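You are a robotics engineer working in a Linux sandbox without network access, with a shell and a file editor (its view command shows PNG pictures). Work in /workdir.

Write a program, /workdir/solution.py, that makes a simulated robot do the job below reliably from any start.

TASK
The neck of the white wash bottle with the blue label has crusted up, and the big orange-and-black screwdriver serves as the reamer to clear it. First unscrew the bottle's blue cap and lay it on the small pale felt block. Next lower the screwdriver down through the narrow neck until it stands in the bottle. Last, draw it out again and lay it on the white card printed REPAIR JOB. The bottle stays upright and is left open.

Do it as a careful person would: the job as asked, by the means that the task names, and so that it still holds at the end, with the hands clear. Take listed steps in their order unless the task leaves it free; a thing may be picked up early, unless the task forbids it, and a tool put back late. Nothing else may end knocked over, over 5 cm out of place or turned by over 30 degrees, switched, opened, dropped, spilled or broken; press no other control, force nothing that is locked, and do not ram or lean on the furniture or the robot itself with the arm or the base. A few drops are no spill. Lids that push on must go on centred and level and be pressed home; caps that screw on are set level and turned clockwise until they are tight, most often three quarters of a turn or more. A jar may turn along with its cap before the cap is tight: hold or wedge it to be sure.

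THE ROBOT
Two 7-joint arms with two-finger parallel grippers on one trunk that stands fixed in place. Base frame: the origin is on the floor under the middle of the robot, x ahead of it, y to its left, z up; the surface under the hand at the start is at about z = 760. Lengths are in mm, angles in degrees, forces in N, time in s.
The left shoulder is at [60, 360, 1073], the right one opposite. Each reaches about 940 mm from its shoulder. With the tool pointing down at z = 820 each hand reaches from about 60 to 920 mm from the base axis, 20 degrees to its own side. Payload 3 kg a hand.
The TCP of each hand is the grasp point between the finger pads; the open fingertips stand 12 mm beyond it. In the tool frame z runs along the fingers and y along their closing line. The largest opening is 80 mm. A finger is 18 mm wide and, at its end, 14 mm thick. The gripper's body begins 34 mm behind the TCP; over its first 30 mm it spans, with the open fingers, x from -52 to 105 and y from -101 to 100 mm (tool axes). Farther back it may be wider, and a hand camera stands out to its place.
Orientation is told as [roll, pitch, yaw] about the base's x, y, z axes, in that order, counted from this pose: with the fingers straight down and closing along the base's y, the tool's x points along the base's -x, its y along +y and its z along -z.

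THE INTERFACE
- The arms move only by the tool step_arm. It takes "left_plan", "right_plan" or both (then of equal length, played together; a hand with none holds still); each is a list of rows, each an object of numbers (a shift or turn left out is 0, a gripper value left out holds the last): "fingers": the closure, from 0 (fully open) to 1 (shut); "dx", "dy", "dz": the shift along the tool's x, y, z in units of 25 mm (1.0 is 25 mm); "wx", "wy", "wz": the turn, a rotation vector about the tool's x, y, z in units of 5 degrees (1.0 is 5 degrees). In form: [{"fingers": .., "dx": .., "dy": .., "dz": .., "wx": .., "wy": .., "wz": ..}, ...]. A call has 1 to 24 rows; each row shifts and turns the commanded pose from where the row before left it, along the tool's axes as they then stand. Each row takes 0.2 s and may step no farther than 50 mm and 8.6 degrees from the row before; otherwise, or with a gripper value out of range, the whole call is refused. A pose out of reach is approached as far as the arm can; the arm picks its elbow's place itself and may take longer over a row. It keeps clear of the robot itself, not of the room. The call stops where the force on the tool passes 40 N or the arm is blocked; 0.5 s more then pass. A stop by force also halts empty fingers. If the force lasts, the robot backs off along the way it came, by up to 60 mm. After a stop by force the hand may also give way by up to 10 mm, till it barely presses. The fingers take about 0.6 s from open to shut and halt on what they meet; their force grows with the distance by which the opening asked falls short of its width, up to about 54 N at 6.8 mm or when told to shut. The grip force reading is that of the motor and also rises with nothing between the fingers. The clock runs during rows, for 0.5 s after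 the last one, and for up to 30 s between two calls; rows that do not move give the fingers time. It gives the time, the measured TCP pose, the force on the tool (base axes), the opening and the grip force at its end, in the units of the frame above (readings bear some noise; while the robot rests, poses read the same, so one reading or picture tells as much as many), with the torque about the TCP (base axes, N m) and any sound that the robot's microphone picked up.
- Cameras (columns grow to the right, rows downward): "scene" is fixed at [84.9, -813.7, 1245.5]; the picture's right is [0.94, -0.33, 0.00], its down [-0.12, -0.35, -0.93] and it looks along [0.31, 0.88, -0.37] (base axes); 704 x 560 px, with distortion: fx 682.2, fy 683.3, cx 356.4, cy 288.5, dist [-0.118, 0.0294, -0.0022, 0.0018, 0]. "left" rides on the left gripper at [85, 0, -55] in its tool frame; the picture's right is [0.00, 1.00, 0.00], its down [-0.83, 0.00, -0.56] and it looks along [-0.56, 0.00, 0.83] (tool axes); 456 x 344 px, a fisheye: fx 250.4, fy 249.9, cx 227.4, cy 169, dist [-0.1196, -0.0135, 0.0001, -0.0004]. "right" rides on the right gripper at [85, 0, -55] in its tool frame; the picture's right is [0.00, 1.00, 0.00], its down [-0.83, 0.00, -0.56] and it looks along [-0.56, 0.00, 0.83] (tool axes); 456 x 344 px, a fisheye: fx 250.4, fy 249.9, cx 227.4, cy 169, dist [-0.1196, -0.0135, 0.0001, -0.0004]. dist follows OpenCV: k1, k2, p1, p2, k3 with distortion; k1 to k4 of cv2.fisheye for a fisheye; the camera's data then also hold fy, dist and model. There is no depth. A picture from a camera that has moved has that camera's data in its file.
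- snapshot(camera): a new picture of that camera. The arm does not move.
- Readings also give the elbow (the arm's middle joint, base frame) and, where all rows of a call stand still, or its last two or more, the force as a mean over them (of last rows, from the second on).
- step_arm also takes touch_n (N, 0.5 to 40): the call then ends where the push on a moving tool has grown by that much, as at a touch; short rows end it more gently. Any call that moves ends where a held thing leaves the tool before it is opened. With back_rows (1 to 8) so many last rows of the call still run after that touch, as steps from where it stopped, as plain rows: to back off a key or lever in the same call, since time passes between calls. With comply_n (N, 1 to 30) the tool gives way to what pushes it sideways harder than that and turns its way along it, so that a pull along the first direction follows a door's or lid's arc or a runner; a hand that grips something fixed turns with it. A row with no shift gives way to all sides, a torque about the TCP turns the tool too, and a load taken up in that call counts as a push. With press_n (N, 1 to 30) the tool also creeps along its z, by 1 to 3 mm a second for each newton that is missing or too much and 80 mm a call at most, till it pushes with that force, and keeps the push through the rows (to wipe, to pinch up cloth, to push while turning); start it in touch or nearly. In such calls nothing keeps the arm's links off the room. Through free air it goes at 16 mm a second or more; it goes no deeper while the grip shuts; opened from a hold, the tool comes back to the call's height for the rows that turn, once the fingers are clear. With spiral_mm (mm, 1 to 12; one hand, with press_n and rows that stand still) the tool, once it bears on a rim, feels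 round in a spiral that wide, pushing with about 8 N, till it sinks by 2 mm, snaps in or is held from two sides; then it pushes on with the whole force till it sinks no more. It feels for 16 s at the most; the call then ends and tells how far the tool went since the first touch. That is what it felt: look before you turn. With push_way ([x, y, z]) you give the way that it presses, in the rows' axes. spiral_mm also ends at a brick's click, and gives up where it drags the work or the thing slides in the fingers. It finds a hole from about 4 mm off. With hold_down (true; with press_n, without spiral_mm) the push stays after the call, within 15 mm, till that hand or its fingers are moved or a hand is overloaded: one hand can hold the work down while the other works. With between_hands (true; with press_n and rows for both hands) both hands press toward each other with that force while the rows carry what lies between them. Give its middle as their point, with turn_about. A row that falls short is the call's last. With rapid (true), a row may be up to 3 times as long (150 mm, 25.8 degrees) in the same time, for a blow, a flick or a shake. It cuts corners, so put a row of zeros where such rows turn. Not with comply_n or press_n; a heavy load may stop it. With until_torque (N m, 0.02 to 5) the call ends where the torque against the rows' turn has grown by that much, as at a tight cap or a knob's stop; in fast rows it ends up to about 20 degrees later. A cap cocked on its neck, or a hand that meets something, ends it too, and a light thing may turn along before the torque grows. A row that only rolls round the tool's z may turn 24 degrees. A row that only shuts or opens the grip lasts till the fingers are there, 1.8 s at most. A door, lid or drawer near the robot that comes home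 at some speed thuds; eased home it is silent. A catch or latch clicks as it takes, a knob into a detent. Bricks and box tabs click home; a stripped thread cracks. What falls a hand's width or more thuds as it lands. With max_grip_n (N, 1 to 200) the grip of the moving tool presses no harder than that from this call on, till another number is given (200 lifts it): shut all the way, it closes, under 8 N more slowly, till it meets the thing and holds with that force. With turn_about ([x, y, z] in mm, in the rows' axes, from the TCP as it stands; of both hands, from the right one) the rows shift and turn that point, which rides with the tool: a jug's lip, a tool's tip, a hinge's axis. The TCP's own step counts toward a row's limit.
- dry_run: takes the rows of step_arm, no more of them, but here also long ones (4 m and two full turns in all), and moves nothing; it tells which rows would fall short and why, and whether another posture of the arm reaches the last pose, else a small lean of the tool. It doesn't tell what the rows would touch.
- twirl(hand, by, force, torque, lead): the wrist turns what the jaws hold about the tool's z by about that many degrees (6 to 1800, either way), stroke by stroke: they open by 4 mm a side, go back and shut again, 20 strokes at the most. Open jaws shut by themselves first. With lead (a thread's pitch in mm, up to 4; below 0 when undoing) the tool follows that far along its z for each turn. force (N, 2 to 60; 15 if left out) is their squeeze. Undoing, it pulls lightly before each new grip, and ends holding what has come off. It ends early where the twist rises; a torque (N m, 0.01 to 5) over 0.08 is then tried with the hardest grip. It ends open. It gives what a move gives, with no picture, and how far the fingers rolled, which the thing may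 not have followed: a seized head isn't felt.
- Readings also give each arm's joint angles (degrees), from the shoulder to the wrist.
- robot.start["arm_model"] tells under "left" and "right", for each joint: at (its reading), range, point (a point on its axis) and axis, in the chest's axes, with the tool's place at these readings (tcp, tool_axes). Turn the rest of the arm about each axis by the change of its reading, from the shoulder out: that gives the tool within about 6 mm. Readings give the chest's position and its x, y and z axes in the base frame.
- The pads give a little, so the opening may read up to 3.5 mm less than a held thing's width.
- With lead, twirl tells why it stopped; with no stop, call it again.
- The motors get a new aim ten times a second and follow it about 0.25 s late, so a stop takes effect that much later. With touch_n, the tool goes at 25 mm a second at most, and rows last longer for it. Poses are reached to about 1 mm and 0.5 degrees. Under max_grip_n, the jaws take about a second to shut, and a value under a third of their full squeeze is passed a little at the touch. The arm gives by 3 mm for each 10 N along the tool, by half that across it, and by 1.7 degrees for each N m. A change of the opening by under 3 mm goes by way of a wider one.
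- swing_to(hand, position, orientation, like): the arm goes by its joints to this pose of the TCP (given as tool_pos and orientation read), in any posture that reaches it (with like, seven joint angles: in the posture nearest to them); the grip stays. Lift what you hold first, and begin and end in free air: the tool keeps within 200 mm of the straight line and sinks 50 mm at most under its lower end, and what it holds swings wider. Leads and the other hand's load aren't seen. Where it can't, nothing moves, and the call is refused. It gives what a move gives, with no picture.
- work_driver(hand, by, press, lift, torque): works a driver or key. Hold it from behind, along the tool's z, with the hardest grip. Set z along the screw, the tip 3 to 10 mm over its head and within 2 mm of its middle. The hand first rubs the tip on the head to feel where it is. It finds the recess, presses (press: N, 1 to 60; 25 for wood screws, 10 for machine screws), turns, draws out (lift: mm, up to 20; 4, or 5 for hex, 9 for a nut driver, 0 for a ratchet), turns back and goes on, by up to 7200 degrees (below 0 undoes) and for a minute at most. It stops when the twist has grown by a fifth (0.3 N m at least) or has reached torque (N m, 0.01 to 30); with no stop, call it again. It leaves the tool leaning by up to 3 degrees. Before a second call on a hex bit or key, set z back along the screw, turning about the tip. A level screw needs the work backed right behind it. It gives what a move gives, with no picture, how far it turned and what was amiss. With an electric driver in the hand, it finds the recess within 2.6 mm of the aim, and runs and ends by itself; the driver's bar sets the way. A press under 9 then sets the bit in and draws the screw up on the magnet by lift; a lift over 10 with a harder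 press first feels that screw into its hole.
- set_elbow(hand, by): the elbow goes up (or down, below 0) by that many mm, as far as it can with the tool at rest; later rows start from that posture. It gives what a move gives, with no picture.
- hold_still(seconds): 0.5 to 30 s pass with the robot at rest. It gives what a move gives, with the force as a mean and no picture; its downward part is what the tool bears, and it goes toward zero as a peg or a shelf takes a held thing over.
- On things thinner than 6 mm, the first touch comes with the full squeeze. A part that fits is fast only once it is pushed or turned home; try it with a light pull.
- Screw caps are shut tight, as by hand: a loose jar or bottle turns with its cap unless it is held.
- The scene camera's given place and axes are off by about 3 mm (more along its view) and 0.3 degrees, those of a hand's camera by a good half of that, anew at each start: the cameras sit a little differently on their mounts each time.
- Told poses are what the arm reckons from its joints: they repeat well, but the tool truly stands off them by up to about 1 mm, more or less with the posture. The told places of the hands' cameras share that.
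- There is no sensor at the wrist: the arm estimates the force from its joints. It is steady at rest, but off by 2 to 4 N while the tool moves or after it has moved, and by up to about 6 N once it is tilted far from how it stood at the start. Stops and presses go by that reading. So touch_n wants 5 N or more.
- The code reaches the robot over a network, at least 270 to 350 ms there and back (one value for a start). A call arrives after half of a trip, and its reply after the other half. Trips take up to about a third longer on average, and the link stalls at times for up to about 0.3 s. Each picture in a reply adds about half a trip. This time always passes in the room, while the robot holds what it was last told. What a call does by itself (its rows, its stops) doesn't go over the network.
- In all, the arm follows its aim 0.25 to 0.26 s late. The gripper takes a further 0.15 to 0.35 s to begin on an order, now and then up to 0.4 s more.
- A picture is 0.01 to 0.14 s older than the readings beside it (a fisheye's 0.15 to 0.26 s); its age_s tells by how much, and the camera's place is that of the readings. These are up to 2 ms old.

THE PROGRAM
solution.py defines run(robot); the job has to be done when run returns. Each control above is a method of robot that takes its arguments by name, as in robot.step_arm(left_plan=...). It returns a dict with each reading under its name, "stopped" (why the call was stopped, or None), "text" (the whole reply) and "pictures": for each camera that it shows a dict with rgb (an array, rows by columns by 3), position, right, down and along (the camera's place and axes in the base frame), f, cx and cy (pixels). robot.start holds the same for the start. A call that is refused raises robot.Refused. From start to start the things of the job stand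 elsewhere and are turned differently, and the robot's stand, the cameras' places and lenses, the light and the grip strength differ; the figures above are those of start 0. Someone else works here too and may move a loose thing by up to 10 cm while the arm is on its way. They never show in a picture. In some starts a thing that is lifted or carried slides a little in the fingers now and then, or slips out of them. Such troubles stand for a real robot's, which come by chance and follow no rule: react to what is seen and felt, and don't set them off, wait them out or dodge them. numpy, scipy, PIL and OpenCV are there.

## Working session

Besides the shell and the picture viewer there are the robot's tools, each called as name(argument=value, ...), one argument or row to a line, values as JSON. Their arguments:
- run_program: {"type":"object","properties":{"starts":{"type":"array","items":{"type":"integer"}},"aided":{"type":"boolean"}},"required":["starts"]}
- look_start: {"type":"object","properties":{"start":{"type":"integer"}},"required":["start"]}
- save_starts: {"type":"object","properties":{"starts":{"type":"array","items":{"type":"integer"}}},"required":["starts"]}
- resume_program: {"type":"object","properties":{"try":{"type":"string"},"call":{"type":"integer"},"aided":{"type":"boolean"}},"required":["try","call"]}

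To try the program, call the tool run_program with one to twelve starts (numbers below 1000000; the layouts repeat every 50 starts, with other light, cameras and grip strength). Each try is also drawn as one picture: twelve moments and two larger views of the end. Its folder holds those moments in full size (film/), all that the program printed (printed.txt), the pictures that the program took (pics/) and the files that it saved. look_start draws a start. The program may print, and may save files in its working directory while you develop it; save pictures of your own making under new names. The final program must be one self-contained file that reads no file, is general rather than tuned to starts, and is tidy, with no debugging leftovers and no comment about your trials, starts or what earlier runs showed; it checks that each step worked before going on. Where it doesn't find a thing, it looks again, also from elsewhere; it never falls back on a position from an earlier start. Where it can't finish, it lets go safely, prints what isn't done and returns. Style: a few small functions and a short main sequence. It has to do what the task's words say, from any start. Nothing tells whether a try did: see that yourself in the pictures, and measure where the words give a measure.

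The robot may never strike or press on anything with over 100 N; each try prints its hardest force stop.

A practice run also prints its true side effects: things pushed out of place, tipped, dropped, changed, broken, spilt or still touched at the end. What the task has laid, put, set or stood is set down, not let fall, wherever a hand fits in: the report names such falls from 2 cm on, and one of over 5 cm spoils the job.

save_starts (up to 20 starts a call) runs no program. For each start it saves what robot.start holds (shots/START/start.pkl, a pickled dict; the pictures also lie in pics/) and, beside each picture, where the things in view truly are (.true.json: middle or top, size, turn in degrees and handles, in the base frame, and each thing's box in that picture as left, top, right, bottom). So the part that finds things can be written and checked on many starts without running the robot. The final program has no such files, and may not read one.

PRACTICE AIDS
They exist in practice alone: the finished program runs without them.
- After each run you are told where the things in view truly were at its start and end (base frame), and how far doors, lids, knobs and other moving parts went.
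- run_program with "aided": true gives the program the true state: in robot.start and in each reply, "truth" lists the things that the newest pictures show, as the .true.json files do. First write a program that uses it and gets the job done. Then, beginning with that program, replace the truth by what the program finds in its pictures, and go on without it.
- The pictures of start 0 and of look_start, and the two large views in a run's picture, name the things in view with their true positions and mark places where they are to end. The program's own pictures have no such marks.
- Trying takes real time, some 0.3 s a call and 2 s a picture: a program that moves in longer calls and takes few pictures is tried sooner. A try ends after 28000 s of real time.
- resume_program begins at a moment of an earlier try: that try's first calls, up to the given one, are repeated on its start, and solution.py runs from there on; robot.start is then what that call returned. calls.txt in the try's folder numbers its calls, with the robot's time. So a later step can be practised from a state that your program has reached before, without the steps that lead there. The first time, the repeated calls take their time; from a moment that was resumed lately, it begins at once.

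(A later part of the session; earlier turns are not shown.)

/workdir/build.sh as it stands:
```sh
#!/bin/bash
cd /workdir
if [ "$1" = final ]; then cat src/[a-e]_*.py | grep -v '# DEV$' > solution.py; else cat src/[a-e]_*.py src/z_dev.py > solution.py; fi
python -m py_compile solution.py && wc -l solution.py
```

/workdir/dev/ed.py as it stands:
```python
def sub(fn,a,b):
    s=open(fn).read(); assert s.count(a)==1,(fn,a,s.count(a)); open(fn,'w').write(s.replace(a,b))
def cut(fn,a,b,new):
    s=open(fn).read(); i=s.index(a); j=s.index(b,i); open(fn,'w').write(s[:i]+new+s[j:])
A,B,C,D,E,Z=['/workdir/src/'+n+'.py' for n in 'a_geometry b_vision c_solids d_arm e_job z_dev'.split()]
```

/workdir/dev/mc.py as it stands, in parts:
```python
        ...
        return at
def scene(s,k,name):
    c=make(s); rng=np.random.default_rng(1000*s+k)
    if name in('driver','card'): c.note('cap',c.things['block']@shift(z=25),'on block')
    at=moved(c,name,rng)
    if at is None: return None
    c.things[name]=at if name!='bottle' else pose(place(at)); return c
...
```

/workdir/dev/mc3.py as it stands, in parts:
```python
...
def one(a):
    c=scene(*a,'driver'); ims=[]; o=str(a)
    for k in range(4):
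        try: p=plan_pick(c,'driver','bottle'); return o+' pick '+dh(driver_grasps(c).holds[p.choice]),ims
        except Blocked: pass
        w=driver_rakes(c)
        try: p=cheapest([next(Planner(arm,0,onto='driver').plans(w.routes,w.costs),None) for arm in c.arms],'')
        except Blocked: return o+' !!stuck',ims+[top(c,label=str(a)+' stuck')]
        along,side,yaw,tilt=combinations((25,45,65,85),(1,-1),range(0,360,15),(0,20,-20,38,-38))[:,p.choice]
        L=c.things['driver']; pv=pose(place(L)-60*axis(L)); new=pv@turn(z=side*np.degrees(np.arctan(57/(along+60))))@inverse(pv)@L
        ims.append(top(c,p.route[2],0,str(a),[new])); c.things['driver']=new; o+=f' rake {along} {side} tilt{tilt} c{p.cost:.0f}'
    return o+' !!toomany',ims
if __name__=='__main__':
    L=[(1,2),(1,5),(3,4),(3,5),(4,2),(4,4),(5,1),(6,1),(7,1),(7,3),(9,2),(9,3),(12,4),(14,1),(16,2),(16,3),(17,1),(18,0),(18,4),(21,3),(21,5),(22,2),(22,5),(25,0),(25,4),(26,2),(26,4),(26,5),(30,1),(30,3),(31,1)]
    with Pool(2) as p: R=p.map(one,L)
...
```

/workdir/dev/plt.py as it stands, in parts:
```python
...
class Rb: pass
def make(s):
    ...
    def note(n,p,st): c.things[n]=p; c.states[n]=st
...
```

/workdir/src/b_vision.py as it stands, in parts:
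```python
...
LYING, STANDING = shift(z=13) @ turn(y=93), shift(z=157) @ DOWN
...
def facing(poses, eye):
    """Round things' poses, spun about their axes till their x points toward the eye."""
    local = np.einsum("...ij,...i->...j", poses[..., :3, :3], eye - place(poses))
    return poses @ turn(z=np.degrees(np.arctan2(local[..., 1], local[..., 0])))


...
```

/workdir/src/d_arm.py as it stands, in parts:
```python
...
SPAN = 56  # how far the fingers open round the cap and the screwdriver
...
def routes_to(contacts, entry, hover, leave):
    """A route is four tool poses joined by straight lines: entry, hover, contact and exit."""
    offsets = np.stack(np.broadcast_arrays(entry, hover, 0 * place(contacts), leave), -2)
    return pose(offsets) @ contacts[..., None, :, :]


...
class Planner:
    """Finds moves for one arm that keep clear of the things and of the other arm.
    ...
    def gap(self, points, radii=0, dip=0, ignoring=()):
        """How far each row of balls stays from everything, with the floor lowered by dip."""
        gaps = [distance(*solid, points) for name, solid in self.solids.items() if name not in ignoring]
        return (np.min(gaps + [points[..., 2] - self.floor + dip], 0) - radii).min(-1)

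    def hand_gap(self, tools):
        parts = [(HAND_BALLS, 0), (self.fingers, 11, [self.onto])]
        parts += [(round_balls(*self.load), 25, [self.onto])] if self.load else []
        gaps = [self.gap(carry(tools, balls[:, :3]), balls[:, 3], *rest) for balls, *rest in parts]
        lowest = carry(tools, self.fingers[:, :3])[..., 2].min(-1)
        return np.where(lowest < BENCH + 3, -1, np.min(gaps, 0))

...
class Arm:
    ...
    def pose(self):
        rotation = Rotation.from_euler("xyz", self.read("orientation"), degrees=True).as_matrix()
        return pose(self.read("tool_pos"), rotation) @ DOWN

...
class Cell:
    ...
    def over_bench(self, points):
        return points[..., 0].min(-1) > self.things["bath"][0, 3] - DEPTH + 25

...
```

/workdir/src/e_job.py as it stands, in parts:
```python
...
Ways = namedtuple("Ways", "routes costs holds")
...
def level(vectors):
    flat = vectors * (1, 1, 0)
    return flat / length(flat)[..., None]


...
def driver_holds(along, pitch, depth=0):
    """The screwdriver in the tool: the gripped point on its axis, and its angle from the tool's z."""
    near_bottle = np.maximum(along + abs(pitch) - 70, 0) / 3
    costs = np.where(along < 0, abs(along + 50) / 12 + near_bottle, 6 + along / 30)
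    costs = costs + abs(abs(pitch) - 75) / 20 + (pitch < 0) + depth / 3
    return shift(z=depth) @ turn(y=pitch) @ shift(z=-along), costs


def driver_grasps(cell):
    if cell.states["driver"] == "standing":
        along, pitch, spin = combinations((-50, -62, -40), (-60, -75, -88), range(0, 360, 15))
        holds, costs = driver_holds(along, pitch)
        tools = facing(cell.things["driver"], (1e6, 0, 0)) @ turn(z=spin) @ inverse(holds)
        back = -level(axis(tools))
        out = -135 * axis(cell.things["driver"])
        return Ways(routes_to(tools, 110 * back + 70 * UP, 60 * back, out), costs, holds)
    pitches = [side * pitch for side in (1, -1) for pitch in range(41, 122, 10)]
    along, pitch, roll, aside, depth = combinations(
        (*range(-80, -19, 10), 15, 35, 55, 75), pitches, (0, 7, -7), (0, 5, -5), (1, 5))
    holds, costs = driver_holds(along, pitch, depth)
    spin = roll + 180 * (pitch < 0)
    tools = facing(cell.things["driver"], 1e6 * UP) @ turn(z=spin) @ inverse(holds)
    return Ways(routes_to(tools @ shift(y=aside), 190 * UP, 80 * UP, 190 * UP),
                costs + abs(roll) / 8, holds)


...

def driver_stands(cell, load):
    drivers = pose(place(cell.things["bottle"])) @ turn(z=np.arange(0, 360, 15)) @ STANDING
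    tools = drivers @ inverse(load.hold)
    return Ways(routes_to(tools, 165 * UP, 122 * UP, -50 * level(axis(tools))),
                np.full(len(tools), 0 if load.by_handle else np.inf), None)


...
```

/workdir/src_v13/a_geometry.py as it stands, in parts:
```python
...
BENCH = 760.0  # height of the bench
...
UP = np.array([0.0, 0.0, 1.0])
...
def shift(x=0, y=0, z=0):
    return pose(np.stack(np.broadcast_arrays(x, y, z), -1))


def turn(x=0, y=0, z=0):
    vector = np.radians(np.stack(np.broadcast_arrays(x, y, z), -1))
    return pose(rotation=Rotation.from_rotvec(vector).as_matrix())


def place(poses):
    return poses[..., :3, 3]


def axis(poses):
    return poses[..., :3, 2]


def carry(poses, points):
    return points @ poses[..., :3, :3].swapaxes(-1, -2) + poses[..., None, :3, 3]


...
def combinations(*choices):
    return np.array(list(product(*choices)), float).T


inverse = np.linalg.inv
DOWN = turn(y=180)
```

View /workdir/dev/o.png

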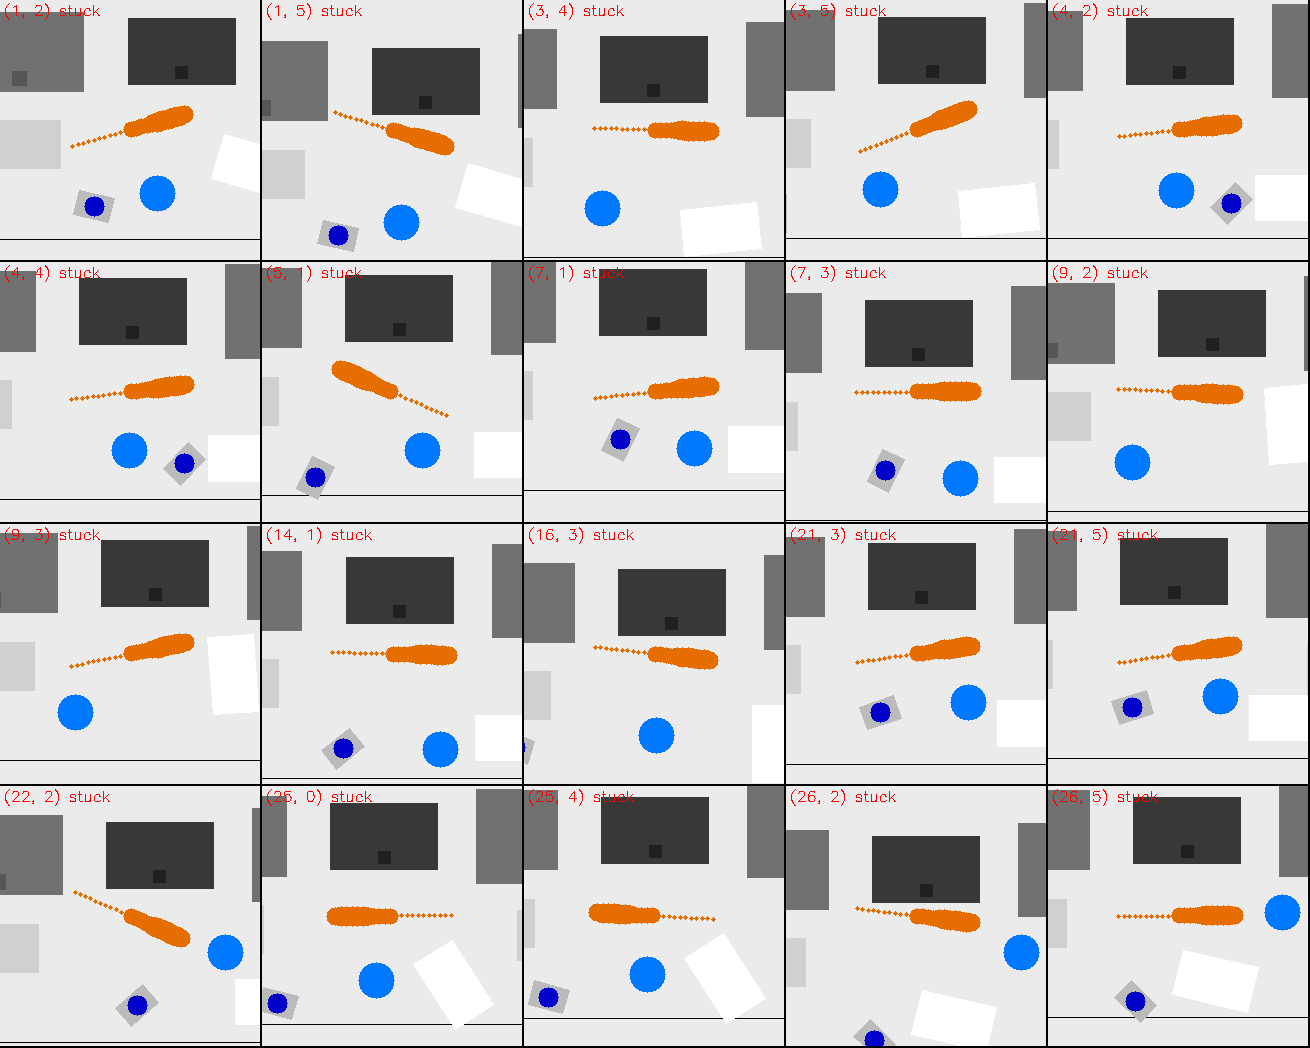

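```bash
cd /workdir && cat > /tmp/e1.py <<'EOF'
import sys; sys.path.insert(0,'/workdir/dev')
from ed import *
cut(E,'def driver_grasps(cell):','def driver_stands','''def standing_grasps(driver):
    along, pitch, spin = combinations((-50, -62, -40), (-60, -75, -88), range(0, 360, 15))
    holds, costs = driver_holds(along, pitch)
    tools = facing(driver, (1e6, 0, 0)) @ turn(z=spin) @ inverse(holds)
    back = -level(axis(tools))
    return Ways(routes_to(tools, 110 * back + 70 * UP, 60 * back, -135 * axis(driver)), costs, holds)


def lying_grasps(driver):
    pitches = [side * pitch for side in (1, -1) for pitch in range(41, 122, 10)]
    along, pitch, roll, aside, depth = combinations(
        (*range(-80, -19, 10), 15, 35, 55, 75), pitches, (0, 7, -7), (0, 5, -5), (1, 5))
    holds, costs = driver_holds(along, pitch, depth)
    tools = facing(driver, 1e6 * UP) @ turn(z=roll + 180 * (pitch < 0)) @ inverse(holds)
    return Ways(routes_to(tools @ shift(y=aside), 190 * UP, 80 * UP, 190 * UP),
                costs + abs(roll) / 8, holds)


def driver_grasps(cell):
    grasps = standing_grasps if cell.states["driver"] == "standing" else lying_grasps
    return grasps(cell.things["driver"])


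def driver_rakes(cell):
    """Ways for shut fingers to sweep the screwdriver's shaft round to where a hand has more room."""
    lying, planner = cell.things["driver"], Planner(cell.arms[0], SPAN, onto="driver")
    pivot, routes, costs = pose(place(lying) - 60 * axis(lying)), [], []
    yaw, tilt = combinations(range(0, 360, 10), (0, 15, -15, 26, -26))
    hands = shift(z=abs(tilt) / 7 - 9) @ turn(z=yaw) @ turn(y=tilt) @ DOWN @ shift(z=-12)

    def room(driver):
        return planner.hand_gap(lying_grasps(driver).routes[::18, 2]).max()

    for along, side, far in product((25, 45, 65, 85), (1, -1), (30, 60)):
        swept = pivot @ turn(z=side * np.degrees(far / (along + 60))) @ inverse(pivot) @ lying
        shaft, across = carry(swept, np.arange(10, 101, 10)[:, None] * UP), side * np.cross(UP, axis(lying))
        free = planner.gap(shaft, 3, 100, ["driver"]) > 0 and cell.over_bench(shaft) and room(swept) > room(lying)
        tools = pose(place(lying) + along * level(axis(lying)) - 21 * across) @ hands
        routes.append(routes_to(tools, 190 * UP, 80 * UP, (far + 8) * across))
        costs.append(abs(tilt) / 20 + (max(20 - room(swept), 0) if free else np.inf))
    return Ways(np.concatenate(routes), np.concatenate(costs), None)


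''')
sub('/workdir/dev/mc3.py',"along,side,yaw,tilt=combinations((25,45,65,85),(1,-1),range(0,360,15),(0,20,-20,38,-38))","along,side,far,yaw,tilt=combinations((25,45,65,85),(1,-1),(30,60),range(0,360,10),(0,15,-15,26,-26))")
sub('/workdir/dev/mc3.py',"np.arctan(57/(along+60))","np.arctan(far/(along+60))")
sub('/workdir/dev/mc3.py',"{side} tilt","{side} far{far} tilt")
sub('/workdir/dev/mc.py',"def scene(s,k,name):\n    c=make(s);","def scene(s,k,name):\n    if s==59:\n        c=make(9); c.note('cap',c.things['block']@shift(z=25),'on block'); c.things['driver']=shift(535.8,144.9,BENCH)@turn(z=72)@LYING; return c\n    c=make(s);")
sub('/workdir/dev/mc3.py',"L=[(1,2),","L=[(59,0),(1,2),")
EOF
python /tmp/e1.py && ./build.sh && cd dev && time python mc3.py
```

```text
1305 solution.py
(59, 0) !!stuck
(1, 2) rake 45.0 1.0 far60.0 tilt0.0 c10 pick (t-20 p81)
(1, 5) !!stuck
(3, 4) !!stuck
(3, 5) !!stuck
(4, 2) rake 25.0 -1.0 far30.0 tilt0.0 c23 pick (t-80 p61)
(4, 4) rake 85.0 -1.0 far60.0 tilt-15.0 c23 pick (t-80 p61)
(5, 1) !!stuck
(6, 1) rake 25.0 1.0 far60.0 tilt-26.0 c14 pick (t15 p91)
(7, 1) !!stuck
(7, 3) !!stuck
(9, 2) !!stuck
(9, 3) !!stuck
(12, 4) rake 45.0 1.0 far60.0 tilt-15.0 c10 pick (t-20 p91)
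(14, 1) !!stuck
(16, 2) rake 25.0 -1.0 far30.0 tilt-15.0 c19 pick (t-70 p-91)
(16, 3) !!stuck
(17, 1) !!stuck
(18, 0) rake 65.0 1.0 far30.0 tilt-15.0 c18 pick (t-80 p71)
(18, 4) rake 45.0 1.0 far30.0 tilt-26.0 c18 pick (t-80 p81)
(21, 3) !!stuck
(21, 5) !!stuck
(22, 2) !!stuck
(22, 5) !!stuck
(25, 0) rake 65.0 1.0 far30.0 tilt-15.0 c19 pick (t-81 p51)
(25, 4) rake 65.0 1.0 far30.0 tilt0.0 c12 pick (t-80 p61)
(26, 2) !!stuck
(26, 4) rake 25.0 1.0 far60.0 tilt-15.0 c8 pick (t-20 p81)
(26, 5) rake 25.0 1.0 far60.0 tilt0.0 c7 pick (t-30 p91)
(30, 1) !!stuck
(30, 3) !!stuck
(31, 1) !!stuck
real	1m3.732s
user	1m52.977s
sys	0m9.551s
```

run_program(
  starts=[59,63,64,65,67,69,71,72,73,74,75,77],
  aided=true,
)

```text
start 59: the program ran to its end; ended at 242 s after 113 calls; force stops 0; side effects: none; picture: runs/015_start59/film.png
truly, at the start (base frame, mm): board wash bottle middle [398.0, 203.0, 839.0], turned 136.0 degrees; felt polishing block middle [376.0, 384.0, 772.0], turned -122.0 degrees; cross screwdriver middle [470.0, 150.0, 775.0], turned 90.0 degrees; wash bottle top [398.0, 203.0, 764.0], turned 136.0 degrees; index card middle [461.0, -60.0, 761.0], turned -176.0 degrees; ultrasonic bath lid middle [629.0, 70.0, 883.0], turned to -0.0 degrees (shut 0.0, open 105.0); blue bottle cap middle [398.0, 203.0, 913.0], turned 136.0 degrees; ultrasonic bath key middle [576.0, 40.0, 787.0], slid to -0.0 (shut 0.0, open 2.0); steel ultrasonic bath middle [630.0, 70.0, 820.0], turned 90.0 degrees; curing box lid middle [630.0, 340.0, 836.0], turned to -0.0 degrees (shut 0.0, open 105.0); blue screen heater middle [630.0, -200.0, 800.0], turned 90.0 degrees; clear glass guard middle [475.0, 350.0, 769.0], turned 87.0 degrees; gold phone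 middle [475.0, 350.0, 764.0], turned 87.0 degrees; screen heater key middle [554.0, -230.0, 788.0], slid to -0.0 (shut 0.0, open 2.0); curing box key middle [566.0, 310.0, 785.0], slid to -0.0 (shut 0.0, open 2.0); toothbrush middle [490.0, 550.0, 768.0], turned 90.0 degrees
truly, at the end (base frame, mm): board wash bottle middle [397.0, 204.0, 839.0], turned 145.0 degrees; felt polishing block middle [376.0, 384.0, 772.0], turned -122.0 degrees; cross screwdriver middle [481.0, -59.0, 775.0], turned 5.0 degrees; wash bottle top [397.0, 204.0, 764.0], turned 145.0 degrees; index card middle [461.0, -60.0, 761.0], turned -176.0 degrees
truly, parts that move: ultrasonic bath lid turns from 0 (shut) to 105 (open) degrees: -0 at the start, -0 to -0 on the way, -0 at the end; ultrasonic bath key slides from 0 (shut) to 2 (open) mm: -0 at the start, -0 to -0 on the way, -0 at the end; curing box lid turns from 0 (shut) to 105 (open) degrees: -0 at the start, -0 to -0 on the way, -0 at the end; screen heater key slides from 0 (shut) to 2 (open) mm: -0 at the start, -0 to -0 on the way, -0 at the end; curing box key slides from 0 (shut) to 2 (open) mm: -0 at the start, -0 to -0 on the way, -0 at the end; battery charger key slides from 0 (shut) to 2 (open) mm: -0 at the start, -0 to -0 on the way, -0 at the end; mics drawer slides from 0 (shut) to 95 (open) mm: 0 at the start, 0 to 0 on the way, 0 at the end; cameras drawer slides from 0 (shut) to 95 (open) mm: 0 at the start, 0 to 0 on the way, 0 at the end
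While trying to stand the screwdriver in the bottle: the right hand did not get its grip.
Done.

start 63: the program ran to its end; ended at 241 s after 117 calls; force stops 0; side effects: none; picture: runs/015_start63/film.png
truly, at the start (base frame, mm): board wash bottle middle [436.0, -87.0, 839.0], turned -104.0 degrees; felt polishing block middle [326.0, 261.0, 772.0], turned -27.0 degrees; cross screwdriver middle [357.0, 160.0, 775.0], turned -163.0 degrees; wash bottle top [436.0, -87.0, 764.0], turned -104.0 degrees; index card middle [335.0, -170.0, 761.0], turned 90.0 degrees; curing box lid middle [580.0, 290.0, 836.0], turned to -0.0 degrees (shut 0.0, open 105.0); blue bottle cap middle [436.0, -87.0, 913.0], turned -104.0 degrees; white UV curing box plug middle [823.0, 290.0, 860.0], turned -90.0 degrees; ultrasonic bath lid middle [579.0, 20.0, 883.0], turned to -0.0 degrees (shut 0.0, open 105.0); white UV curing box middle [580.0, 290.0, 794.0], turned 90.0 degrees; screen heater key middle [504.0, -280.0, 788.0], slid to -0.0 (shut 0.0, open 2.0); curing box key middle [516.0, 260.0, 785.0], slid to -0.0 (shut 0.0, open 2.0); white UV curing box cord middle [743.0, 299.0, 774.0]; blue screen heater middle [580.0, -250.0, 800.0], turned 90.0 degrees; cracked screen middle [415.0, -280.0, 768.0], turned 94.0 degrees; steel ultrasonic bath plug middle [823.0, 20.0, 860.0], turned -90.0 degrees
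truly, at the end (base frame, mm): board wash bottle middle [436.0, -88.0, 839.0], turned -104.0 degrees; felt polishing block middle [326.0, 261.0, 772.0], turned -27.0 degrees; cross screwdriver middle [328.0, -181.0, 777.0], turned -105.0 degrees; wash bottle top [436.0, -88.0, 764.0], turned -104.0 degrees; index card middle [335.0, -170.0, 761.0], turned 90.0 degrees; mics drawer middle [727.0, -493.0, 944.0], slid to 0.0 (shut 0.0, open 95.0); ports drawer middle [727.0, -576.0, 944.0], slid to 0.0 (shut 0.0, open 95.0)
truly, parts that move: curing box lid turns from 0 (shut) to 105 (open) degrees: -0 at the start, -0 to -0 on the way, -0 at the end; ultrasonic bath lid turns from 0 (shut) to 105 (open) degrees: -0 at the start, -0 to -0 on the way, -0 at the end; screen heater key slides from 0 (shut) to 2 (open) mm: -0 at the start, -0 to -0 on the way, -0 at the end; curing box key slides from 0 (shut) to 2 (open) mm: -0 at the start, -0 to -0 on the way, -0 at the end; ultrasonic bath key slides from 0 (shut) to 2 (open) mm: -0 at the start, -0 to -0 on the way, -0 at the end; mics drawer slides from 0 (shut) to 95 (open) mm: 0 at the start, 0 to 0 on the way, 0 at the end; battery charger key slides from 0 (shut) to 2 (open) mm: -0 at the start, -0 to -0 on the way, -0 at the end; ports drawer slides from 0 (shut) to 95 (open) mm: 0 at the start, 0 to 0 on the way, 0 at the end
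Done.

start 64: the program ran to its end; ended at 247 s after 103 calls; force stops 0; side effects: none; picture: runs/015_start64/film.png
truly, at the start (base frame, mm): board wash bottle middle [365.0, 2.0, 839.0], turned 51.0 degrees; felt polishing block middle [367.0, 164.0, 772.0], turned -51.0 degrees; cross screwdriver middle [470.0, 150.0, 775.0], turned 90.0 degrees; wash bottle top [365.0, 2.0, 764.0], turned 51.0 degrees; index card middle [385.0, -120.0, 761.0], turned 90.0 degrees; blue bottle cap middle [365.0, 2.0, 913.0], turned 51.0 degrees; curing box lid middle [630.0, 340.0, 836.0], turned to -0.0 degrees (shut 0.0, open 105.0); ultrasonic bath lid middle [629.0, 70.0, 883.0], turned to -0.0 degrees (shut 0.0, open 105.0); screen heater key middle [554.0, -230.0, 788.0], slid to -0.0 (shut 0.0, open 2.0); blue screen heater middle [630.0, -200.0, 800.0], turned 90.0 degrees; cracked screen middle [465.0, -230.0, 768.0], turned 94.0 degrees; clear glass guard middle [475.0, 350.0, 769.0], turned 87.0 degrees; red broken phone middle [465.0, -230.0, 763.0], turned 94.0 degrees; gold phone middle [475.0, 350.0, 764.0], turned 87.0 degrees; white UV curing box middle [630.0, 340.0, 794.0], turned 90.0 degrees; steel ultrasonic bath middle [630.0, 70.0, 820.0], turned 90.0 degrees
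truly, at the end (base frame, mm): board wash bottle middle [363.0, 2.0, 839.0], turned 55.0 degrees; felt polishing block middle [367.0, 164.0, 772.0], turned -51.0 degrees; cross screwdriver middle [387.0, -101.0, 773.0], turned 62.0 degrees; wash bottle top [363.0, 2.0, 764.0], turned 55.0 degrees; index card middle [385.0, -120.0, 761.0], turned 90.0 degrees
truly, parts that move: curing box lid turns from 0 (shut) to 105 (open) degrees: -0 at the start, -0 to -0 on the way, -0 at the end; ultrasonic bath lid turns from 0 (shut) to 105 (open) degrees: -0 at the start, -0 to -0 on the way, -0 at the end; screen heater key slides from 0 (shut) to 2 (open) mm: -0 at the start, -0 to -0 on the way, -0 at the end; battery charger key slides from 0 (shut) to 2 (open) mm: -0 at the start, -0 to -0 on the way, -0 at the end; curing box key slides from 0 (shut) to 2 (open) mm: -0 at the start, -0 to -0 on the way, -0 at the end; ultrasonic bath key slides from 0 (shut) to 2 (open) mm: -0 at the start, -0 to -0 on the way, -0 at the end; mics drawer slides from 0 (shut) to 95 (open) mm: 0 at the start, 0 to 0 on the way, 0 at the end; cameras drawer slides from 0 (shut) to 95 (open) mm: 0 at the start, 0 to 0 on the way, 0 at the end
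Done.

start 65: the program ran to its end; ended at 245 s after 106 calls; force stops 0; side effects: none; picture: runs/015_start65/film.png
truly, at the start (base frame, mm): board wash bottle middle [373.0, 63.0, 839.0], turned 107.0 degrees; felt polishing block middle [370.0, 260.0, 772.0], turned 105.0 degrees; cross screwdriver middle [470.0, 200.0, 775.0], turned 90.0 degrees; wash bottle top [373.0, 63.0, 764.0], turned 107.0 degrees; index card middle [439.0, -34.0, 761.0], turned 2.0 degrees; curing box lid middle [630.0, 390.0, 836.0], turned to -0.0 degrees (shut 0.0, open 105.0); curing box key middle [566.0, 360.0, 785.0], slid to -0.0 (shut 0.0, open 2.0); clear glass guard middle [475.0, 400.0, 769.0], turned 87.0 degrees; gold phone middle [475.0, 400.0, 764.0], turned 87.0 degrees; white UV curing box middle [630.0, 390.0, 794.0], turned 90.0 degrees; ultrasonic bath lid middle [629.0, 120.0, 883.0], turned to -0.0 degrees (shut 0.0, open 105.0); blue screen heater middle [630.0, -150.0, 800.0], turned 90.0 degrees; screen heater key middle [553.0, -180.0, 788.0], slid to -0.0 (shut 0.0, open 2.0); blue bottle cap middle [373.0, 63.0, 913.0], turned 107.0 degrees; mics drawer middle [777.0, -393.0, 944.0], slid to 0.0 (shut 0.0, open 95.0); steel ultrasonic bath middle [630.0, 120.0, 820.0], turned 90.0 degrees
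truly, at the end (base frame, mm): board wash bottle middle [374.0, 64.0, 839.0], turned 114.0 degrees; felt polishing block middle [370.0, 260.0, 772.0], turned 105.0 degrees; cross screwdriver middle [451.0, -24.0, 775.0], turned 51.0 degrees; wash bottle top [374.0, 64.0, 764.0], turned 114.0 degrees; index card middle [438.0, -32.0, 761.0], turned 2.0 degrees; ports drawer middle [777.0, -476.0, 944.0], slid to 0.0 (shut 0.0, open 95.0)
truly, parts that move: curing box lid turns from 0 (shut) to 105 (open) degrees: -0 at the start, -0 to -0 on the way, -0 at the end; curing box key slides from 0 (shut) to 2 (open) mm: -0 at the start, -0 to -0 on the way, -0 at the end; ultrasonic bath lid turns from 0 (shut) to 105 (open) degrees: -0 at the start, -0 to -0 on the way, -0 at the end; screen heater key slides from 0 (shut) to 2 (open) mm: -0 at the start, -0 to -0 on the way, -0 at the end; mics drawer slides from 0 (shut) to 95 (open) mm: 0 at the start, 0 to 0 on the way, 0 at the end; ultrasonic bath key slides from 0 (shut) to 2 (open) mm: -0 at the start, -0 to -0 on the way, -0 at the end; battery charger key slides from 0 (shut) to 2 (open) mm: -0 at the start, -0 to -0 on the way, -0 at the end; ports drawer slides from 0 (shut) to 95 (open) mm: 0 at the start, 0 to 0 on the way, 0 at the end
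Done.

start 67: the program ran to its end; ended at 253 s after 115 calls; force stops 0; side effects: none; picture: runs/015_start67/film.png
truly, at the start (base frame, mm): board wash bottle middle [346.0, -58.0, 839.0], turned 86.0 degrees; felt polishing block middle [339.0, 25.0, 772.0], turned -165.0 degrees; cross screwdriver middle [420.0, 100.0, 775.0], turned 90.0 degrees; wash bottle top [346.0, -58.0, 764.0], turned 86.0 degrees; index card middle [303.0, -200.0, 761.0], turned -99.0 degrees; ultrasonic bath lid middle [579.0, 20.0, 883.0], turned to -0.0 degrees (shut 0.0, open 105.0); screen heater key middle [504.0, -280.0, 788.0], slid to -0.0 (shut 0.0, open 2.0); blue bottle cap middle [346.0, -58.0, 913.0], turned 86.0 degrees; cracked screen middle [415.0, -280.0, 768.0], turned 94.0 degrees; blue screen heater middle [580.0, -250.0, 800.0], turned 90.0 degrees; red broken phone middle [415.0, -280.0, 763.0], turned 94.0 degrees; steel ultrasonic bath middle [580.0, 20.0, 820.0], turned 90.0 degrees; curing box lid middle [580.0, 290.0, 836.0], turned to -0.0 degrees (shut 0.0, open 105.0); steel ultrasonic bath plug middle [823.0, 20.0, 860.0], turned -90.0 degrees; ultrasonic bath key middle [526.0, -10.0, 787.0], slid to -0.0 (shut 0.0, open 2.0); mics drawer middle [727.0, -493.0, 944.0], slid to 0.0 (shut 0.0, open 95.0)
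truly, at the end (base frame, mm): board wash bottle middle [346.0, -55.0, 839.0], turned 88.0 degrees; felt polishing block middle [339.0, 25.0, 772.0], turned -165.0 degrees; cross screwdriver middle [307.0, -201.0, 770.0], turned 86.0 degrees; wash bottle top [346.0, -55.0, 764.0], turned 88.0 degrees; index card middle [303.0, -200.0, 761.0], turned -99.0 degrees; mics drawer middle [727.0, -493.0, 944.0], slid to 0.0 (shut 0.0, open 95.0); ports drawer middle [727.0, -576.0, 944.0], slid to 0.0 (shut 0.0, open 95.0)
truly, parts that move: ultrasonic bath lid turns from 0 (shut) to 105 (open) degrees: -0 at the start, -0 to -0 on the way, -0 at the end; screen heater key slides from 0 (shut) to 2 (open) mm: -0 at the start, -0 to -0 on the way, -0 at the end; curing box lid turns from 0 (shut) to 105 (open) degrees: -0 at the start, -0 to -0 on the way, -0 at the end; ultrasonic bath key slides from 0 (shut) to 2 (open) mm: -0 at the start, -0 to -0 on the way, -0 at the end; mics drawer slides from 0 (shut) to 95 (open) mm: 0 at the start, 0 to 0 on the way, 0 at the end; curing box key slides from 0 (shut) to 2 (open) mm: -0 at the start, -0 to -0 on the way, -0 at the end; battery charger key slides from 0 (shut) to 2 (open) mm: -0 at the start, -0 to -0 on the way, -0 at the end; ports drawer slides from 0 (shut) to 95 (open) mm: 0 at the start, 0 to 0 on the way, 0 at the end
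Done.

start 69: the program ran to its end; ended at 246 s after 103 calls; force stops 0; side effects: none; picture: runs/015_start69/film.png
truly, at the start (base frame, mm): board wash bottle middle [412.0, 22.0, 839.0], turned -22.0 degrees; felt polishing block middle [317.0, 187.0, 772.0], turned 28.0 degrees; cross screwdriver middle [369.0, 106.0, 775.0], turned 2.0 degrees; wash bottle top [412.0, 22.0, 764.0], turned -22.0 degrees; index card middle [300.0, -134.0, 761.0], turned -88.0 degrees; curing box lid middle [580.0, 340.0, 836.0], turned to -0.0 degrees (shut 0.0, open 105.0); white UV curing box middle [580.0, 340.0, 794.0], turned 90.0 degrees; curing box key middle [516.0, 310.0, 785.0], slid to -0.0 (shut 0.0, open 2.0); ultrasonic bath lid middle [579.0, 70.0, 883.0], turned to -0.0 degrees (shut 0.0, open 105.0); blue screen heater middle [580.0, -200.0, 800.0], turned 90.0 degrees; white UV curing box plug middle [823.0, 340.0, 860.0], turned -90.0 degrees; mics drawer middle [727.0, -444.0, 944.0], slid to 0.0 (shut 0.0, open 95.0); screen heater key middle [503.0, -230.0, 788.0], slid to -0.0 (shut 0.0, open 2.0); clear glass guard middle [425.0, 350.0, 769.0], turned 87.0 degrees; gold phone middle [425.0, 350.0, 764.0], turned 87.0 degrees; blue bottle cap middle [412.0, 22.0, 913.0], turned -22.0 degrees
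truly, at the end (base frame, mm): board wash bottle middle [412.0, 22.0, 839.0], turned -22.0 degrees; felt polishing block middle [317.0, 187.0, 772.0], turned 28.0 degrees; cross screwdriver middle [298.0, -154.0, 774.0], turned -93.0 degrees; wash bottle top [412.0, 22.0, 764.0], turned -22.0 degrees; index card middle [300.0, -134.0, 761.0], turned -88.0 degrees; mics drawer middle [727.0, -444.0, 944.0], slid to 0.0 (shut 0.0, open 95.0); ports drawer middle [727.0, -527.0, 944.0], slid to 0.0 (shut 0.0, open 95.0)
truly, parts that move: curing box lid turns from 0 (shut) to 105 (open) degrees: -0 at the start, -0 to -0 on the way, -0 at the end; curing box key slides from 0 (shut) to 2 (open) mm: -0 at the start, -0 to -0 on the way, -0 at the end; ultrasonic bath lid turns from 0 (shut) to 105 (open) degrees: -0 at the start, -0 to -0 on the way, -0 at the end; mics drawer slides from 0 (shut) to 95 (open) mm: 0 at the start, 0 to 0 on the way, 0 at the end; screen heater key slides from 0 (shut) to 2 (open) mm: -0 at the start, -0 to -0 on the way, -0 at the end; ultrasonic bath key slides from 0 (shut) to 2 (open) mm: -0 at the start, -0 to -0 on the way, -0 at the end; ports drawer slides from 0 (shut) to 95 (open) mm: 0 at the start, 0 to 0 on the way, 0 at the end; battery charger key slides from 0 (shut) to 2 (open) mm: -0 at the start, -0 to -0 on the way, -0 at the end
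Done.

start 71: the program ran to its end; ended at 424 s after 189 calls; force stops 0; side effects: none; picture: runs/015_start71/film.png
truly, at the start (base frame, mm): board wash bottle middle [421.0, -8.0, 839.0], turned 146.0 degrees; felt polishing block middle [403.0, 139.0, 772.0], turned 108.0 degrees; cross screwdriver middle [470.0, 150.0, 775.0], turned 90.0 degrees; wash bottle top [421.0, -8.0, 764.0], turned 146.0 degrees; index card middle [385.0, -120.0, 761.0], turned 90.0 degrees; curing box lid middle [630.0, 340.0, 836.0], turned to -0.0 degrees (shut 0.0, open 105.0); white UV curing box middle [630.0, 340.0, 794.0], turned 90.0 degrees; curing box key middle [566.0, 310.0, 785.0], slid to -0.0 (shut 0.0, open 2.0); mics drawer middle [777.0, -444.0, 944.0], slid to 0.0 (shut 0.0, open 95.0); ultrasonic bath lid middle [629.0, 70.0, 883.0], turned to -0.0 degrees (shut 0.0, open 105.0); clear glass guard middle [475.0, 350.0, 769.0], turned 87.0 degrees; blue screen heater middle [630.0, -200.0, 800.0], turned 90.0 degrees; white UV curing box plug middle [873.0, 340.0, 860.0], turned -90.0 degrees; gold phone middle [475.0, 350.0, 764.0], turned 87.0 degrees; screen heater key middle [553.0, -230.0, 788.0], slid to -0.0 (shut 0.0, open 2.0); white UV curing box cord middle [794.0, 349.0, 774.0]
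truly, at the end (base frame, mm): board wash bottle middle [421.0, -5.0, 839.0], turned 146.0 degrees; felt polishing block middle [366.0, 107.0, 772.0], turned 106.0 degrees; cross screwdriver middle [395.0, -108.0, 774.0], turned 42.0 degrees; wash bottle top [421.0, -5.0, 764.0], turned 146.0 degrees; index card middle [385.0, -120.0, 761.0], turned 90.0 degrees
truly, parts that move: curing box lid turns from 0 (shut) to 105 (open) degrees: -0 at the start, -0 to -0 on the way, -0 at the end; curing box key slides from 0 (shut) to 2 (open) mm: -0 at the start, -0 to -0 on the way, -0 at the end; mics drawer slides from 0 (shut) to 95 (open) mm: 0 at the start, 0 to 0 on the way, 0 at the end; ultrasonic bath lid turns from 0 (shut) to 105 (open) degrees: -0 at the start, -0 to -0 on the way, -0 at the end; screen heater key slides from 0 (shut) to 2 (open) mm: -0 at the start, -0 to -0 on the way, -0 at the end; ultrasonic bath key slides from 0 (shut) to 2 (open) mm: -0 at the start, -0 to -0 on the way, -0 at the end; cameras drawer slides from 0 (shut) to 95 (open) mm: 0 at the start, 0 to 0 on the way, 0 at the end; ports drawer slides from 0 (shut) to 95 (open) mm: 0 at the start, 0 to 0 on the way, 0 at the end
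While trying to stand the screwdriver in the bottle: the driver is not to be seen where it was.
While trying to stand the screwdriver in the bottle: there is no way to pick up the driver.
While trying to see that everything is still in its place: there is no way to pick up the cap.
While trying to see that everything is still in its place: a thing has moved.
Done.

start 72: the program ran to its end; ended at 360 s after 160 calls; force stops 0; side effects: none; picture: runs/015_start72/film.png
truly, at the start (base frame, mm): board wash bottle middle [467.0, -89.0, 839.0], turned 78.0 degrees; felt polishing block middle [379.0, 58.0, 772.0], turned -48.0 degrees; cross screwdriver middle [470.0, 100.0, 775.0], turned 90.0 degrees; wash bottle top [467.0, -89.0, 764.0], turned 78.0 degrees; index card middle [385.0, -170.0, 761.0], turned 90.0 degrees; ultrasonic bath lid middle [629.0, 20.0, 883.0], turned to -0.0 degrees (shut 0.0, open 105.0); blue screen heater middle [630.0, -250.0, 800.0], turned 90.0 degrees; blue bottle cap middle [467.0, -89.0, 913.0], turned 78.0 degrees; screen heater key middle [554.0, -280.0, 788.0], slid to -0.0 (shut 0.0, open 2.0); curing box lid middle [630.0, 290.0, 836.0], turned to -0.0 degrees (shut 0.0, open 105.0); mics drawer middle [777.0, -493.0, 944.0], slid to 0.0 (shut 0.0, open 95.0); steel ultrasonic bath middle [630.0, 20.0, 820.0], turned 90.0 degrees; cracked screen middle [465.0, -280.0, 768.0], turned 94.0 degrees; curing box key middle [566.0, 260.0, 785.0], slid to -0.0 (shut 0.0, open 2.0); red broken phone middle [465.0, -280.0, 763.0], turned 94.0 degrees; white UV curing box middle [630.0, 290.0, 794.0], turned 90.0 degrees
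truly, at the end (base frame, mm): board wash bottle middle [467.0, -89.0, 839.0], turned 78.0 degrees; felt polishing block middle [379.0, 58.0, 772.0], turned -48.0 degrees; cross screwdriver middle [402.0, -165.0, 778.0], turned 15.0 degrees; wash bottle top [467.0, -89.0, 764.0], turned 78.0 degrees; index card middle [385.0, -170.0, 761.0], turned 90.0 degrees
truly, parts that move: ultrasonic bath lid turns from 0 (shut) to 105 (open) degrees: -0 at the start, -0 to -0 on the way, -0 at the end; screen heater key slides from 0 (shut) to 2 (open) mm: -0 at the start, -0 to -0 on the way, -0 at the end; curing box lid turns from 0 (shut) to 105 (open) degrees: -0 at the start, -0 to -0 on the way, -0 at the end; mics drawer slides from 0 (shut) to 95 (open) mm: 0 at the start, 0 to 0 on the way, 0 at the end; curing box key slides from 0 (shut) to 2 (open) mm: -0 at the start, -0 to -0 on the way, -0 at the end; ultrasonic bath key slides from 0 (shut) to 2 (open) mm: -0 at the start, -0 to -0 on the way, -0 at the end; top bench drawer slides from 0 (shut) to 360 (open) mm: 0 at the start, 0 to 0 on the way, 0 at the end; cameras drawer slides from 0 (shut) to 95 (open) mm: 0 at the start, 0 to 0 on the way, 0 at the end
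While trying to stand the screwdriver in the bottle: the driver slipped out of the left hand.
While trying to stand the screwdriver in the bottle: the driver did not come to rest where it should.
While trying to stand the screwdriver in the bottle: a thing has moved.
Done.

start 73: the program ran to its end; ended at 279 s after 121 calls; force stops 0; side effects: none; picture: runs/015_start73/film.png
truly, at the start (base frame, mm): board wash bottle middle [415.0, -5.0, 839.0], turned -34.0 degrees; felt polishing block middle [380.0, 259.0, 772.0], turned 70.0 degrees; cross screwdriver middle [393.0, 81.0, 775.0], turned 8.0 degrees; wash bottle top [415.0, -5.0, 764.0], turned -34.0 degrees; index card middle [385.0, -120.0, 761.0], turned 90.0 degrees; ultrasonic bath lid middle [629.0, 70.0, 883.0], turned to -0.0 degrees (shut 0.0, open 105.0); curing box lid middle [630.0, 340.0, 836.0], turned to -0.0 degrees (shut 0.0, open 105.0); blue screen heater middle [630.0, -200.0, 800.0], turned 90.0 degrees; screen heater key middle [553.0, -230.0, 788.0], slid to -0.0 (shut 0.0, open 2.0); blue bottle cap middle [415.0, -5.0, 913.0], turned -34.0 degrees; mics drawer middle [777.0, -444.0, 944.0], slid to 0.0 (shut 0.0, open 95.0); curing box key middle [566.0, 310.0, 785.0], slid to -0.0 (shut 0.0, open 2.0); cracked screen middle [465.0, -230.0, 768.0], turned 94.0 degrees; white UV curing box middle [630.0, 340.0, 794.0], turned 90.0 degrees; red broken phone middle [465.0, -230.0, 763.0], turned 94.0 degrees; steel ultrasonic bath middle [630.0, 70.0, 820.0], turned 90.0 degrees
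truly, at the end (base frame, mm): board wash bottle middle [416.0, -6.0, 839.0], turned -34.0 degrees; felt polishing block middle [380.0, 259.0, 772.0], turned 70.0 degrees; cross screwdriver middle [401.0, -110.0, 774.0], turned 41.0 degrees; wash bottle top [416.0, -6.0, 764.0], turned -34.0 degrees; index card middle [385.0, -120.0, 761.0], turned 90.0 degrees; mics drawer middle [777.0, -444.0, 944.0], slid to 0.0 (shut 0.0, open 95.0)
truly, parts that move: ultrasonic bath lid turns from 0 (shut) to 105 (open) degrees: -0 at the start, -0 to -0 on the way, -0 at the end; curing box lid turns from 0 (shut) to 105 (open) degrees: -0 at the start, -0 to -0 on the way, -0 at the end; screen heater key slides from 0 (shut) to 2 (open) mm: -0 at the start, -0 to -0 on the way, -0 at the end; mics drawer slides from 0 (shut) to 95 (open) mm: 0 at the start, 0 to 0 on the way, 0 at the end; curing box key slides from 0 (shut) to 2 (open) mm: -0 at the start, -0 to -0 on the way, -0 at the end; ultrasonic bath key slides from 0 (shut) to 2 (open) mm: -0 at the start, -0 to -0 on the way, -0 at the end; battery charger key slides from 0 (shut) to 2 (open) mm: -0 at the start, -0 to -0 on the way, -0 at the end; cameras drawer slides from 0 (shut) to 95 (open) mm: 0 at the start, 0 to 0 on the way, 0 at the end
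While trying to stand the screwdriver in the bottle: the driver slipped out of the right hand.
Done.

start 74: the program ran to its end; ended at 269 s after 123 calls; force stops 0; side effects: none; picture: runs/015_start74/film.png
truly, at the start (base frame, mm): board wash bottle middle [387.0, -61.0, 839.0], turned -36.0 degrees; felt polishing block middle [327.0, 363.0, 772.0], turned 171.0 degrees; cross screwdriver middle [365.0, 128.0, 775.0], turned -150.0 degrees; wash bottle top [387.0, -61.0, 764.0], turned -36.0 degrees; index card middle [335.0, -170.0, 761.0], turned 90.0 degrees; curing box lid middle [580.0, 290.0, 836.0], turned to -0.0 degrees (shut 0.0, open 105.0); blue screen heater middle [580.0, -250.0, 800.0], turned 90.0 degrees; ultrasonic bath lid middle [579.0, 20.0, 883.0], turned to -0.0 degrees (shut 0.0, open 105.0); screen heater key middle [504.0, -280.0, 788.0], slid to -0.0 (shut 0.0, open 2.0); mics drawer middle [727.0, -493.0, 944.0], slid to 0.0 (shut 0.0, open 95.0); blue screen heater plug middle [823.0, -250.0, 860.0], turned -90.0 degrees; white UV curing box middle [580.0, 290.0, 794.0], turned 90.0 degrees; curing box key middle [516.0, 260.0, 785.0], slid to -0.0 (shut 0.0, open 2.0); blue bottle cap middle [387.0, -61.0, 913.0], turned -36.0 degrees; white UV curing box plug middle [823.0, 290.0, 860.0], turned -90.0 degrees; steel ultrasonic bath middle [580.0, 20.0, 820.0], turned 90.0 degrees
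truly, at the end (base frame, mm): board wash bottle middle [387.0, -62.0, 839.0], turned -37.0 degrees; felt polishing block middle [327.0, 363.0, 772.0], turned 171.0 degrees; cross screwdriver middle [315.0, -183.0, 773.0], turned -93.0 degrees; wash bottle top [387.0, -62.0, 764.0], turned -37.0 degrees; index card middle [335.0, -170.0, 761.0], turned 90.0 degrees; mics drawer middle [727.0, -493.0, 944.0], slid to 0.0 (shut 0.0, open 95.0); ports drawer middle [727.0, -576.0, 944.0], slid to 0.0 (shut 0.0, open 95.0)
truly, parts that move: curing box lid turns from 0 (shut) to 105 (open) degrees: -0 at the start, -0 to -0 on the way, -0 at the end; ultrasonic bath lid turns from 0 (shut) to 105 (open) degrees: -0 at the start, -0 to -0 on the way, -0 at the end; screen heater key slides from 0 (shut) to 2 (open) mm: -0 at the start, -0 to -0 on the way, -0 at the end; mics drawer slides from 0 (shut) to 95 (open) mm: 0 at the start, 0 to 0 on the way, 0 at the end; curing box key slides from 0 (shut) to 2 (open) mm: -0 at the start, -0 to -0 on the way, -0 at the end; ultrasonic bath key slides from 0 (shut) to 2 (open) mm: -0 at the start, -0 to -0 on the way, -0 at the end; battery charger key slides from 0 (shut) to 2 (open) mm: -0 at the start, -0 to -0 on the way, -0 at the end; ports drawer slides from 0 (shut) to 95 (open) mm: 0 at the start, 0 to 0 on the way, 0 at the end
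While trying to draw the screwdriver out and lay it on the card: a thing has moved.
Done.

start 75: the program ran to its end; ended at 226 s after 102 calls; force stops 0; side effects: none; picture: runs/015_start75/film.png
truly, at the start (base frame, mm): board wash bottle middle [390.0, 83.0, 839.0], turned 31.0 degrees; felt polishing block middle [352.0, 248.0, 772.0], turned -105.0 degrees; cross screwdriver middle [493.0, 131.0, 775.0], turned -88.0 degrees; wash bottle top [390.0, 83.0, 764.0], turned 31.0 degrees; index card middle [383.0, -46.0, 761.0], turned 33.0 degrees; blue bottle cap middle [390.0, 83.0, 913.0], turned 31.0 degrees; curing box lid middle [630.0, 340.0, 836.0], turned to -0.0 degrees (shut 0.0, open 105.0); ultrasonic bath lid middle [629.0, 70.0, 883.0], turned to -0.0 degrees (shut 0.0, open 105.0); curing box key middle [566.0, 310.0, 785.0], slid to -0.0 (shut 0.0, open 2.0); white UV curing box middle [630.0, 340.0, 794.0], turned 90.0 degrees; ultrasonic bath key middle [576.0, 40.0, 787.0], slid to -0.0 (shut 0.0, open 2.0); clear glass guard middle [475.0, 350.0, 769.0], turned 87.0 degrees; gold phone middle [475.0, 350.0, 764.0], turned 87.0 degrees; cracked screen middle [465.0, -230.0, 768.0], turned 94.0 degrees; red broken phone middle [465.0, -230.0, 763.0], turned 94.0 degrees; screen heater key middle [554.0, -230.0, 788.0], slid to -0.0 (shut 0.0, open 2.0)
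truly, at the end (base frame, mm): board wash bottle middle [390.0, 83.0, 839.0], turned 34.0 degrees; felt polishing block middle [352.0, 248.0, 772.0], turned -105.0 degrees; cross screwdriver middle [402.0, -39.0, 777.0], turned 31.0 degrees; wash bottle top [390.0, 83.0, 764.0], turned 34.0 degrees; index card middle [383.0, -46.0, 761.0], turned 33.0 degrees; mics drawer middle [777.0, -443.0, 944.0], slid to 0.0 (shut 0.0, open 95.0)
truly, parts that move: curing box lid turns from 0 (shut) to 105 (open) degrees: -0 at the start, -0 to -0 on the way, -0 at the end; ultrasonic bath lid turns from 0 (shut) to 105 (open) degrees: -0 at the start, -0 to -0 on the way, -0 at the end; curing box key slides from 0 (shut) to 2 (open) mm: -0 at the start, -0 to -0 on the way, -0 at the end; ultrasonic bath key slides from 0 (shut) to 2 (open) mm: -0 at the start, -0 to -0 on the way, -0 at the end; screen heater key slides from 0 (shut) to 2 (open) mm: -0 at the start, -0 to -0 on the way, -0 at the end; battery charger key slides from 0 (shut) to 2 (open) mm: -0 at the start, -0 to -0 on the way, -0 at the end; mics drawer slides from 0 (shut) to 95 (open) mm: 0 at the start, 0 to 0 on the way, 0 at the end; right cupboard door turns from 0 (shut) to 100 (open) degrees: 0 at the start, 0 to 0 on the way, 0 at the end
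Done.

start 77: the program ran to its end; ended at 284 s after 130 calls; force stops 0; side effects: none; picture: runs/015_start77/film.png
truly, at the start (base frame, mm): board wash bottle middle [435.0, -121.0, 839.0], turned -3.0 degrees; felt polishing block middle [409.0, 141.0, 772.0], turned -30.0 degrees; cross screwdriver middle [363.0, 32.0, 775.0], turned 166.0 degrees; wash bottle top [435.0, -121.0, 764.0], turned -3.0 degrees; index card middle [335.0, -170.0, 761.0], turned 90.0 degrees; mics drawer middle [727.0, -493.0, 944.0], slid to 0.0 (shut 0.0, open 95.0); ultrasonic bath lid middle [579.0, 20.0, 883.0], turned to -0.0 degrees (shut 0.0, open 105.0); screen heater key middle [504.0, -280.0, 788.0], slid to -0.0 (shut 0.0, open 2.0); blue screen heater middle [580.0, -250.0, 800.0], turned 90.0 degrees; cameras drawer middle [727.0, -493.0, 866.0], slid to 0.0 (shut 0.0, open 95.0); blue bottle cap middle [435.0, -121.0, 913.0], turned -3.0 degrees; ports drawer middle [727.0, -576.0, 944.0], slid to 0.0 (shut 0.0, open 95.0); grey spares cabinet middle [732.0, -535.0, 880.0], turned 90.0 degrees; cracked screen middle [415.0, -280.0, 768.0], turned 94.0 degrees; steel ultrasonic bath plug middle [823.0, 20.0, 860.0], turned -90.0 degrees; red broken phone middle [415.0, -280.0, 763.0], turned 94.0 degrees
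truly, at the end (base frame, mm): board wash bottle middle [435.0, -122.0, 839.0], turned -3.0 degrees; felt polishing block middle [409.0, 141.0, 772.0], turned -30.0 degrees; cross screwdriver middle [340.0, -152.0, 778.0], turned 61.0 degrees; wash bottle top [435.0, -122.0, 764.0], turned -3.0 degrees; index card middle [335.0, -170.0, 761.0], turned 90.0 degrees; mics drawer middle [727.0, -493.0, 944.0], slid to 0.0 (shut 0.0, open 95.0); ports drawer middle [727.0, -576.0, 944.0], slid to 0.0 (shut 0.0, open 95.0)
truly, parts that move: mics drawer slides from 0 (shut) to 95 (open) mm: 0 at the start, 0 to 0 on the way, 0 at the end; ultrasonic bath lid turns from 0 (shut) to 105 (open) degrees: -0 at the start, -0 to -0 on the way, -0 at the end; screen heater key slides from 0 (shut) to 2 (open) mm: -0 at the start, -0 to -0 on the way, -0 at the end; cameras drawer slides from 0 (shut) to 95 (open) mm: 0 at the start, 0 to 0 on the way, 0 at the end; ports drawer slides from 0 (shut) to 95 (open) mm: 0 at the start, 0 to 0 on the way, 0 at the end; curing box lid turns from 0 (shut) to 105 (open) degrees: -0 at the start, -0 to -0 on the way, -0 at the end; ultrasonic bath key slides from 0 (shut) to 2 (open) mm: -0 at the start, -0 to -0 on the way, -0 at the end; curing box key slides from 0 (shut) to 2 (open) mm: -0 at the start, -0 to -0 on the way, -0 at the end
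While trying to stand the screwdriver in the bottle: the driver slipped out of the left hand.
Done.
```

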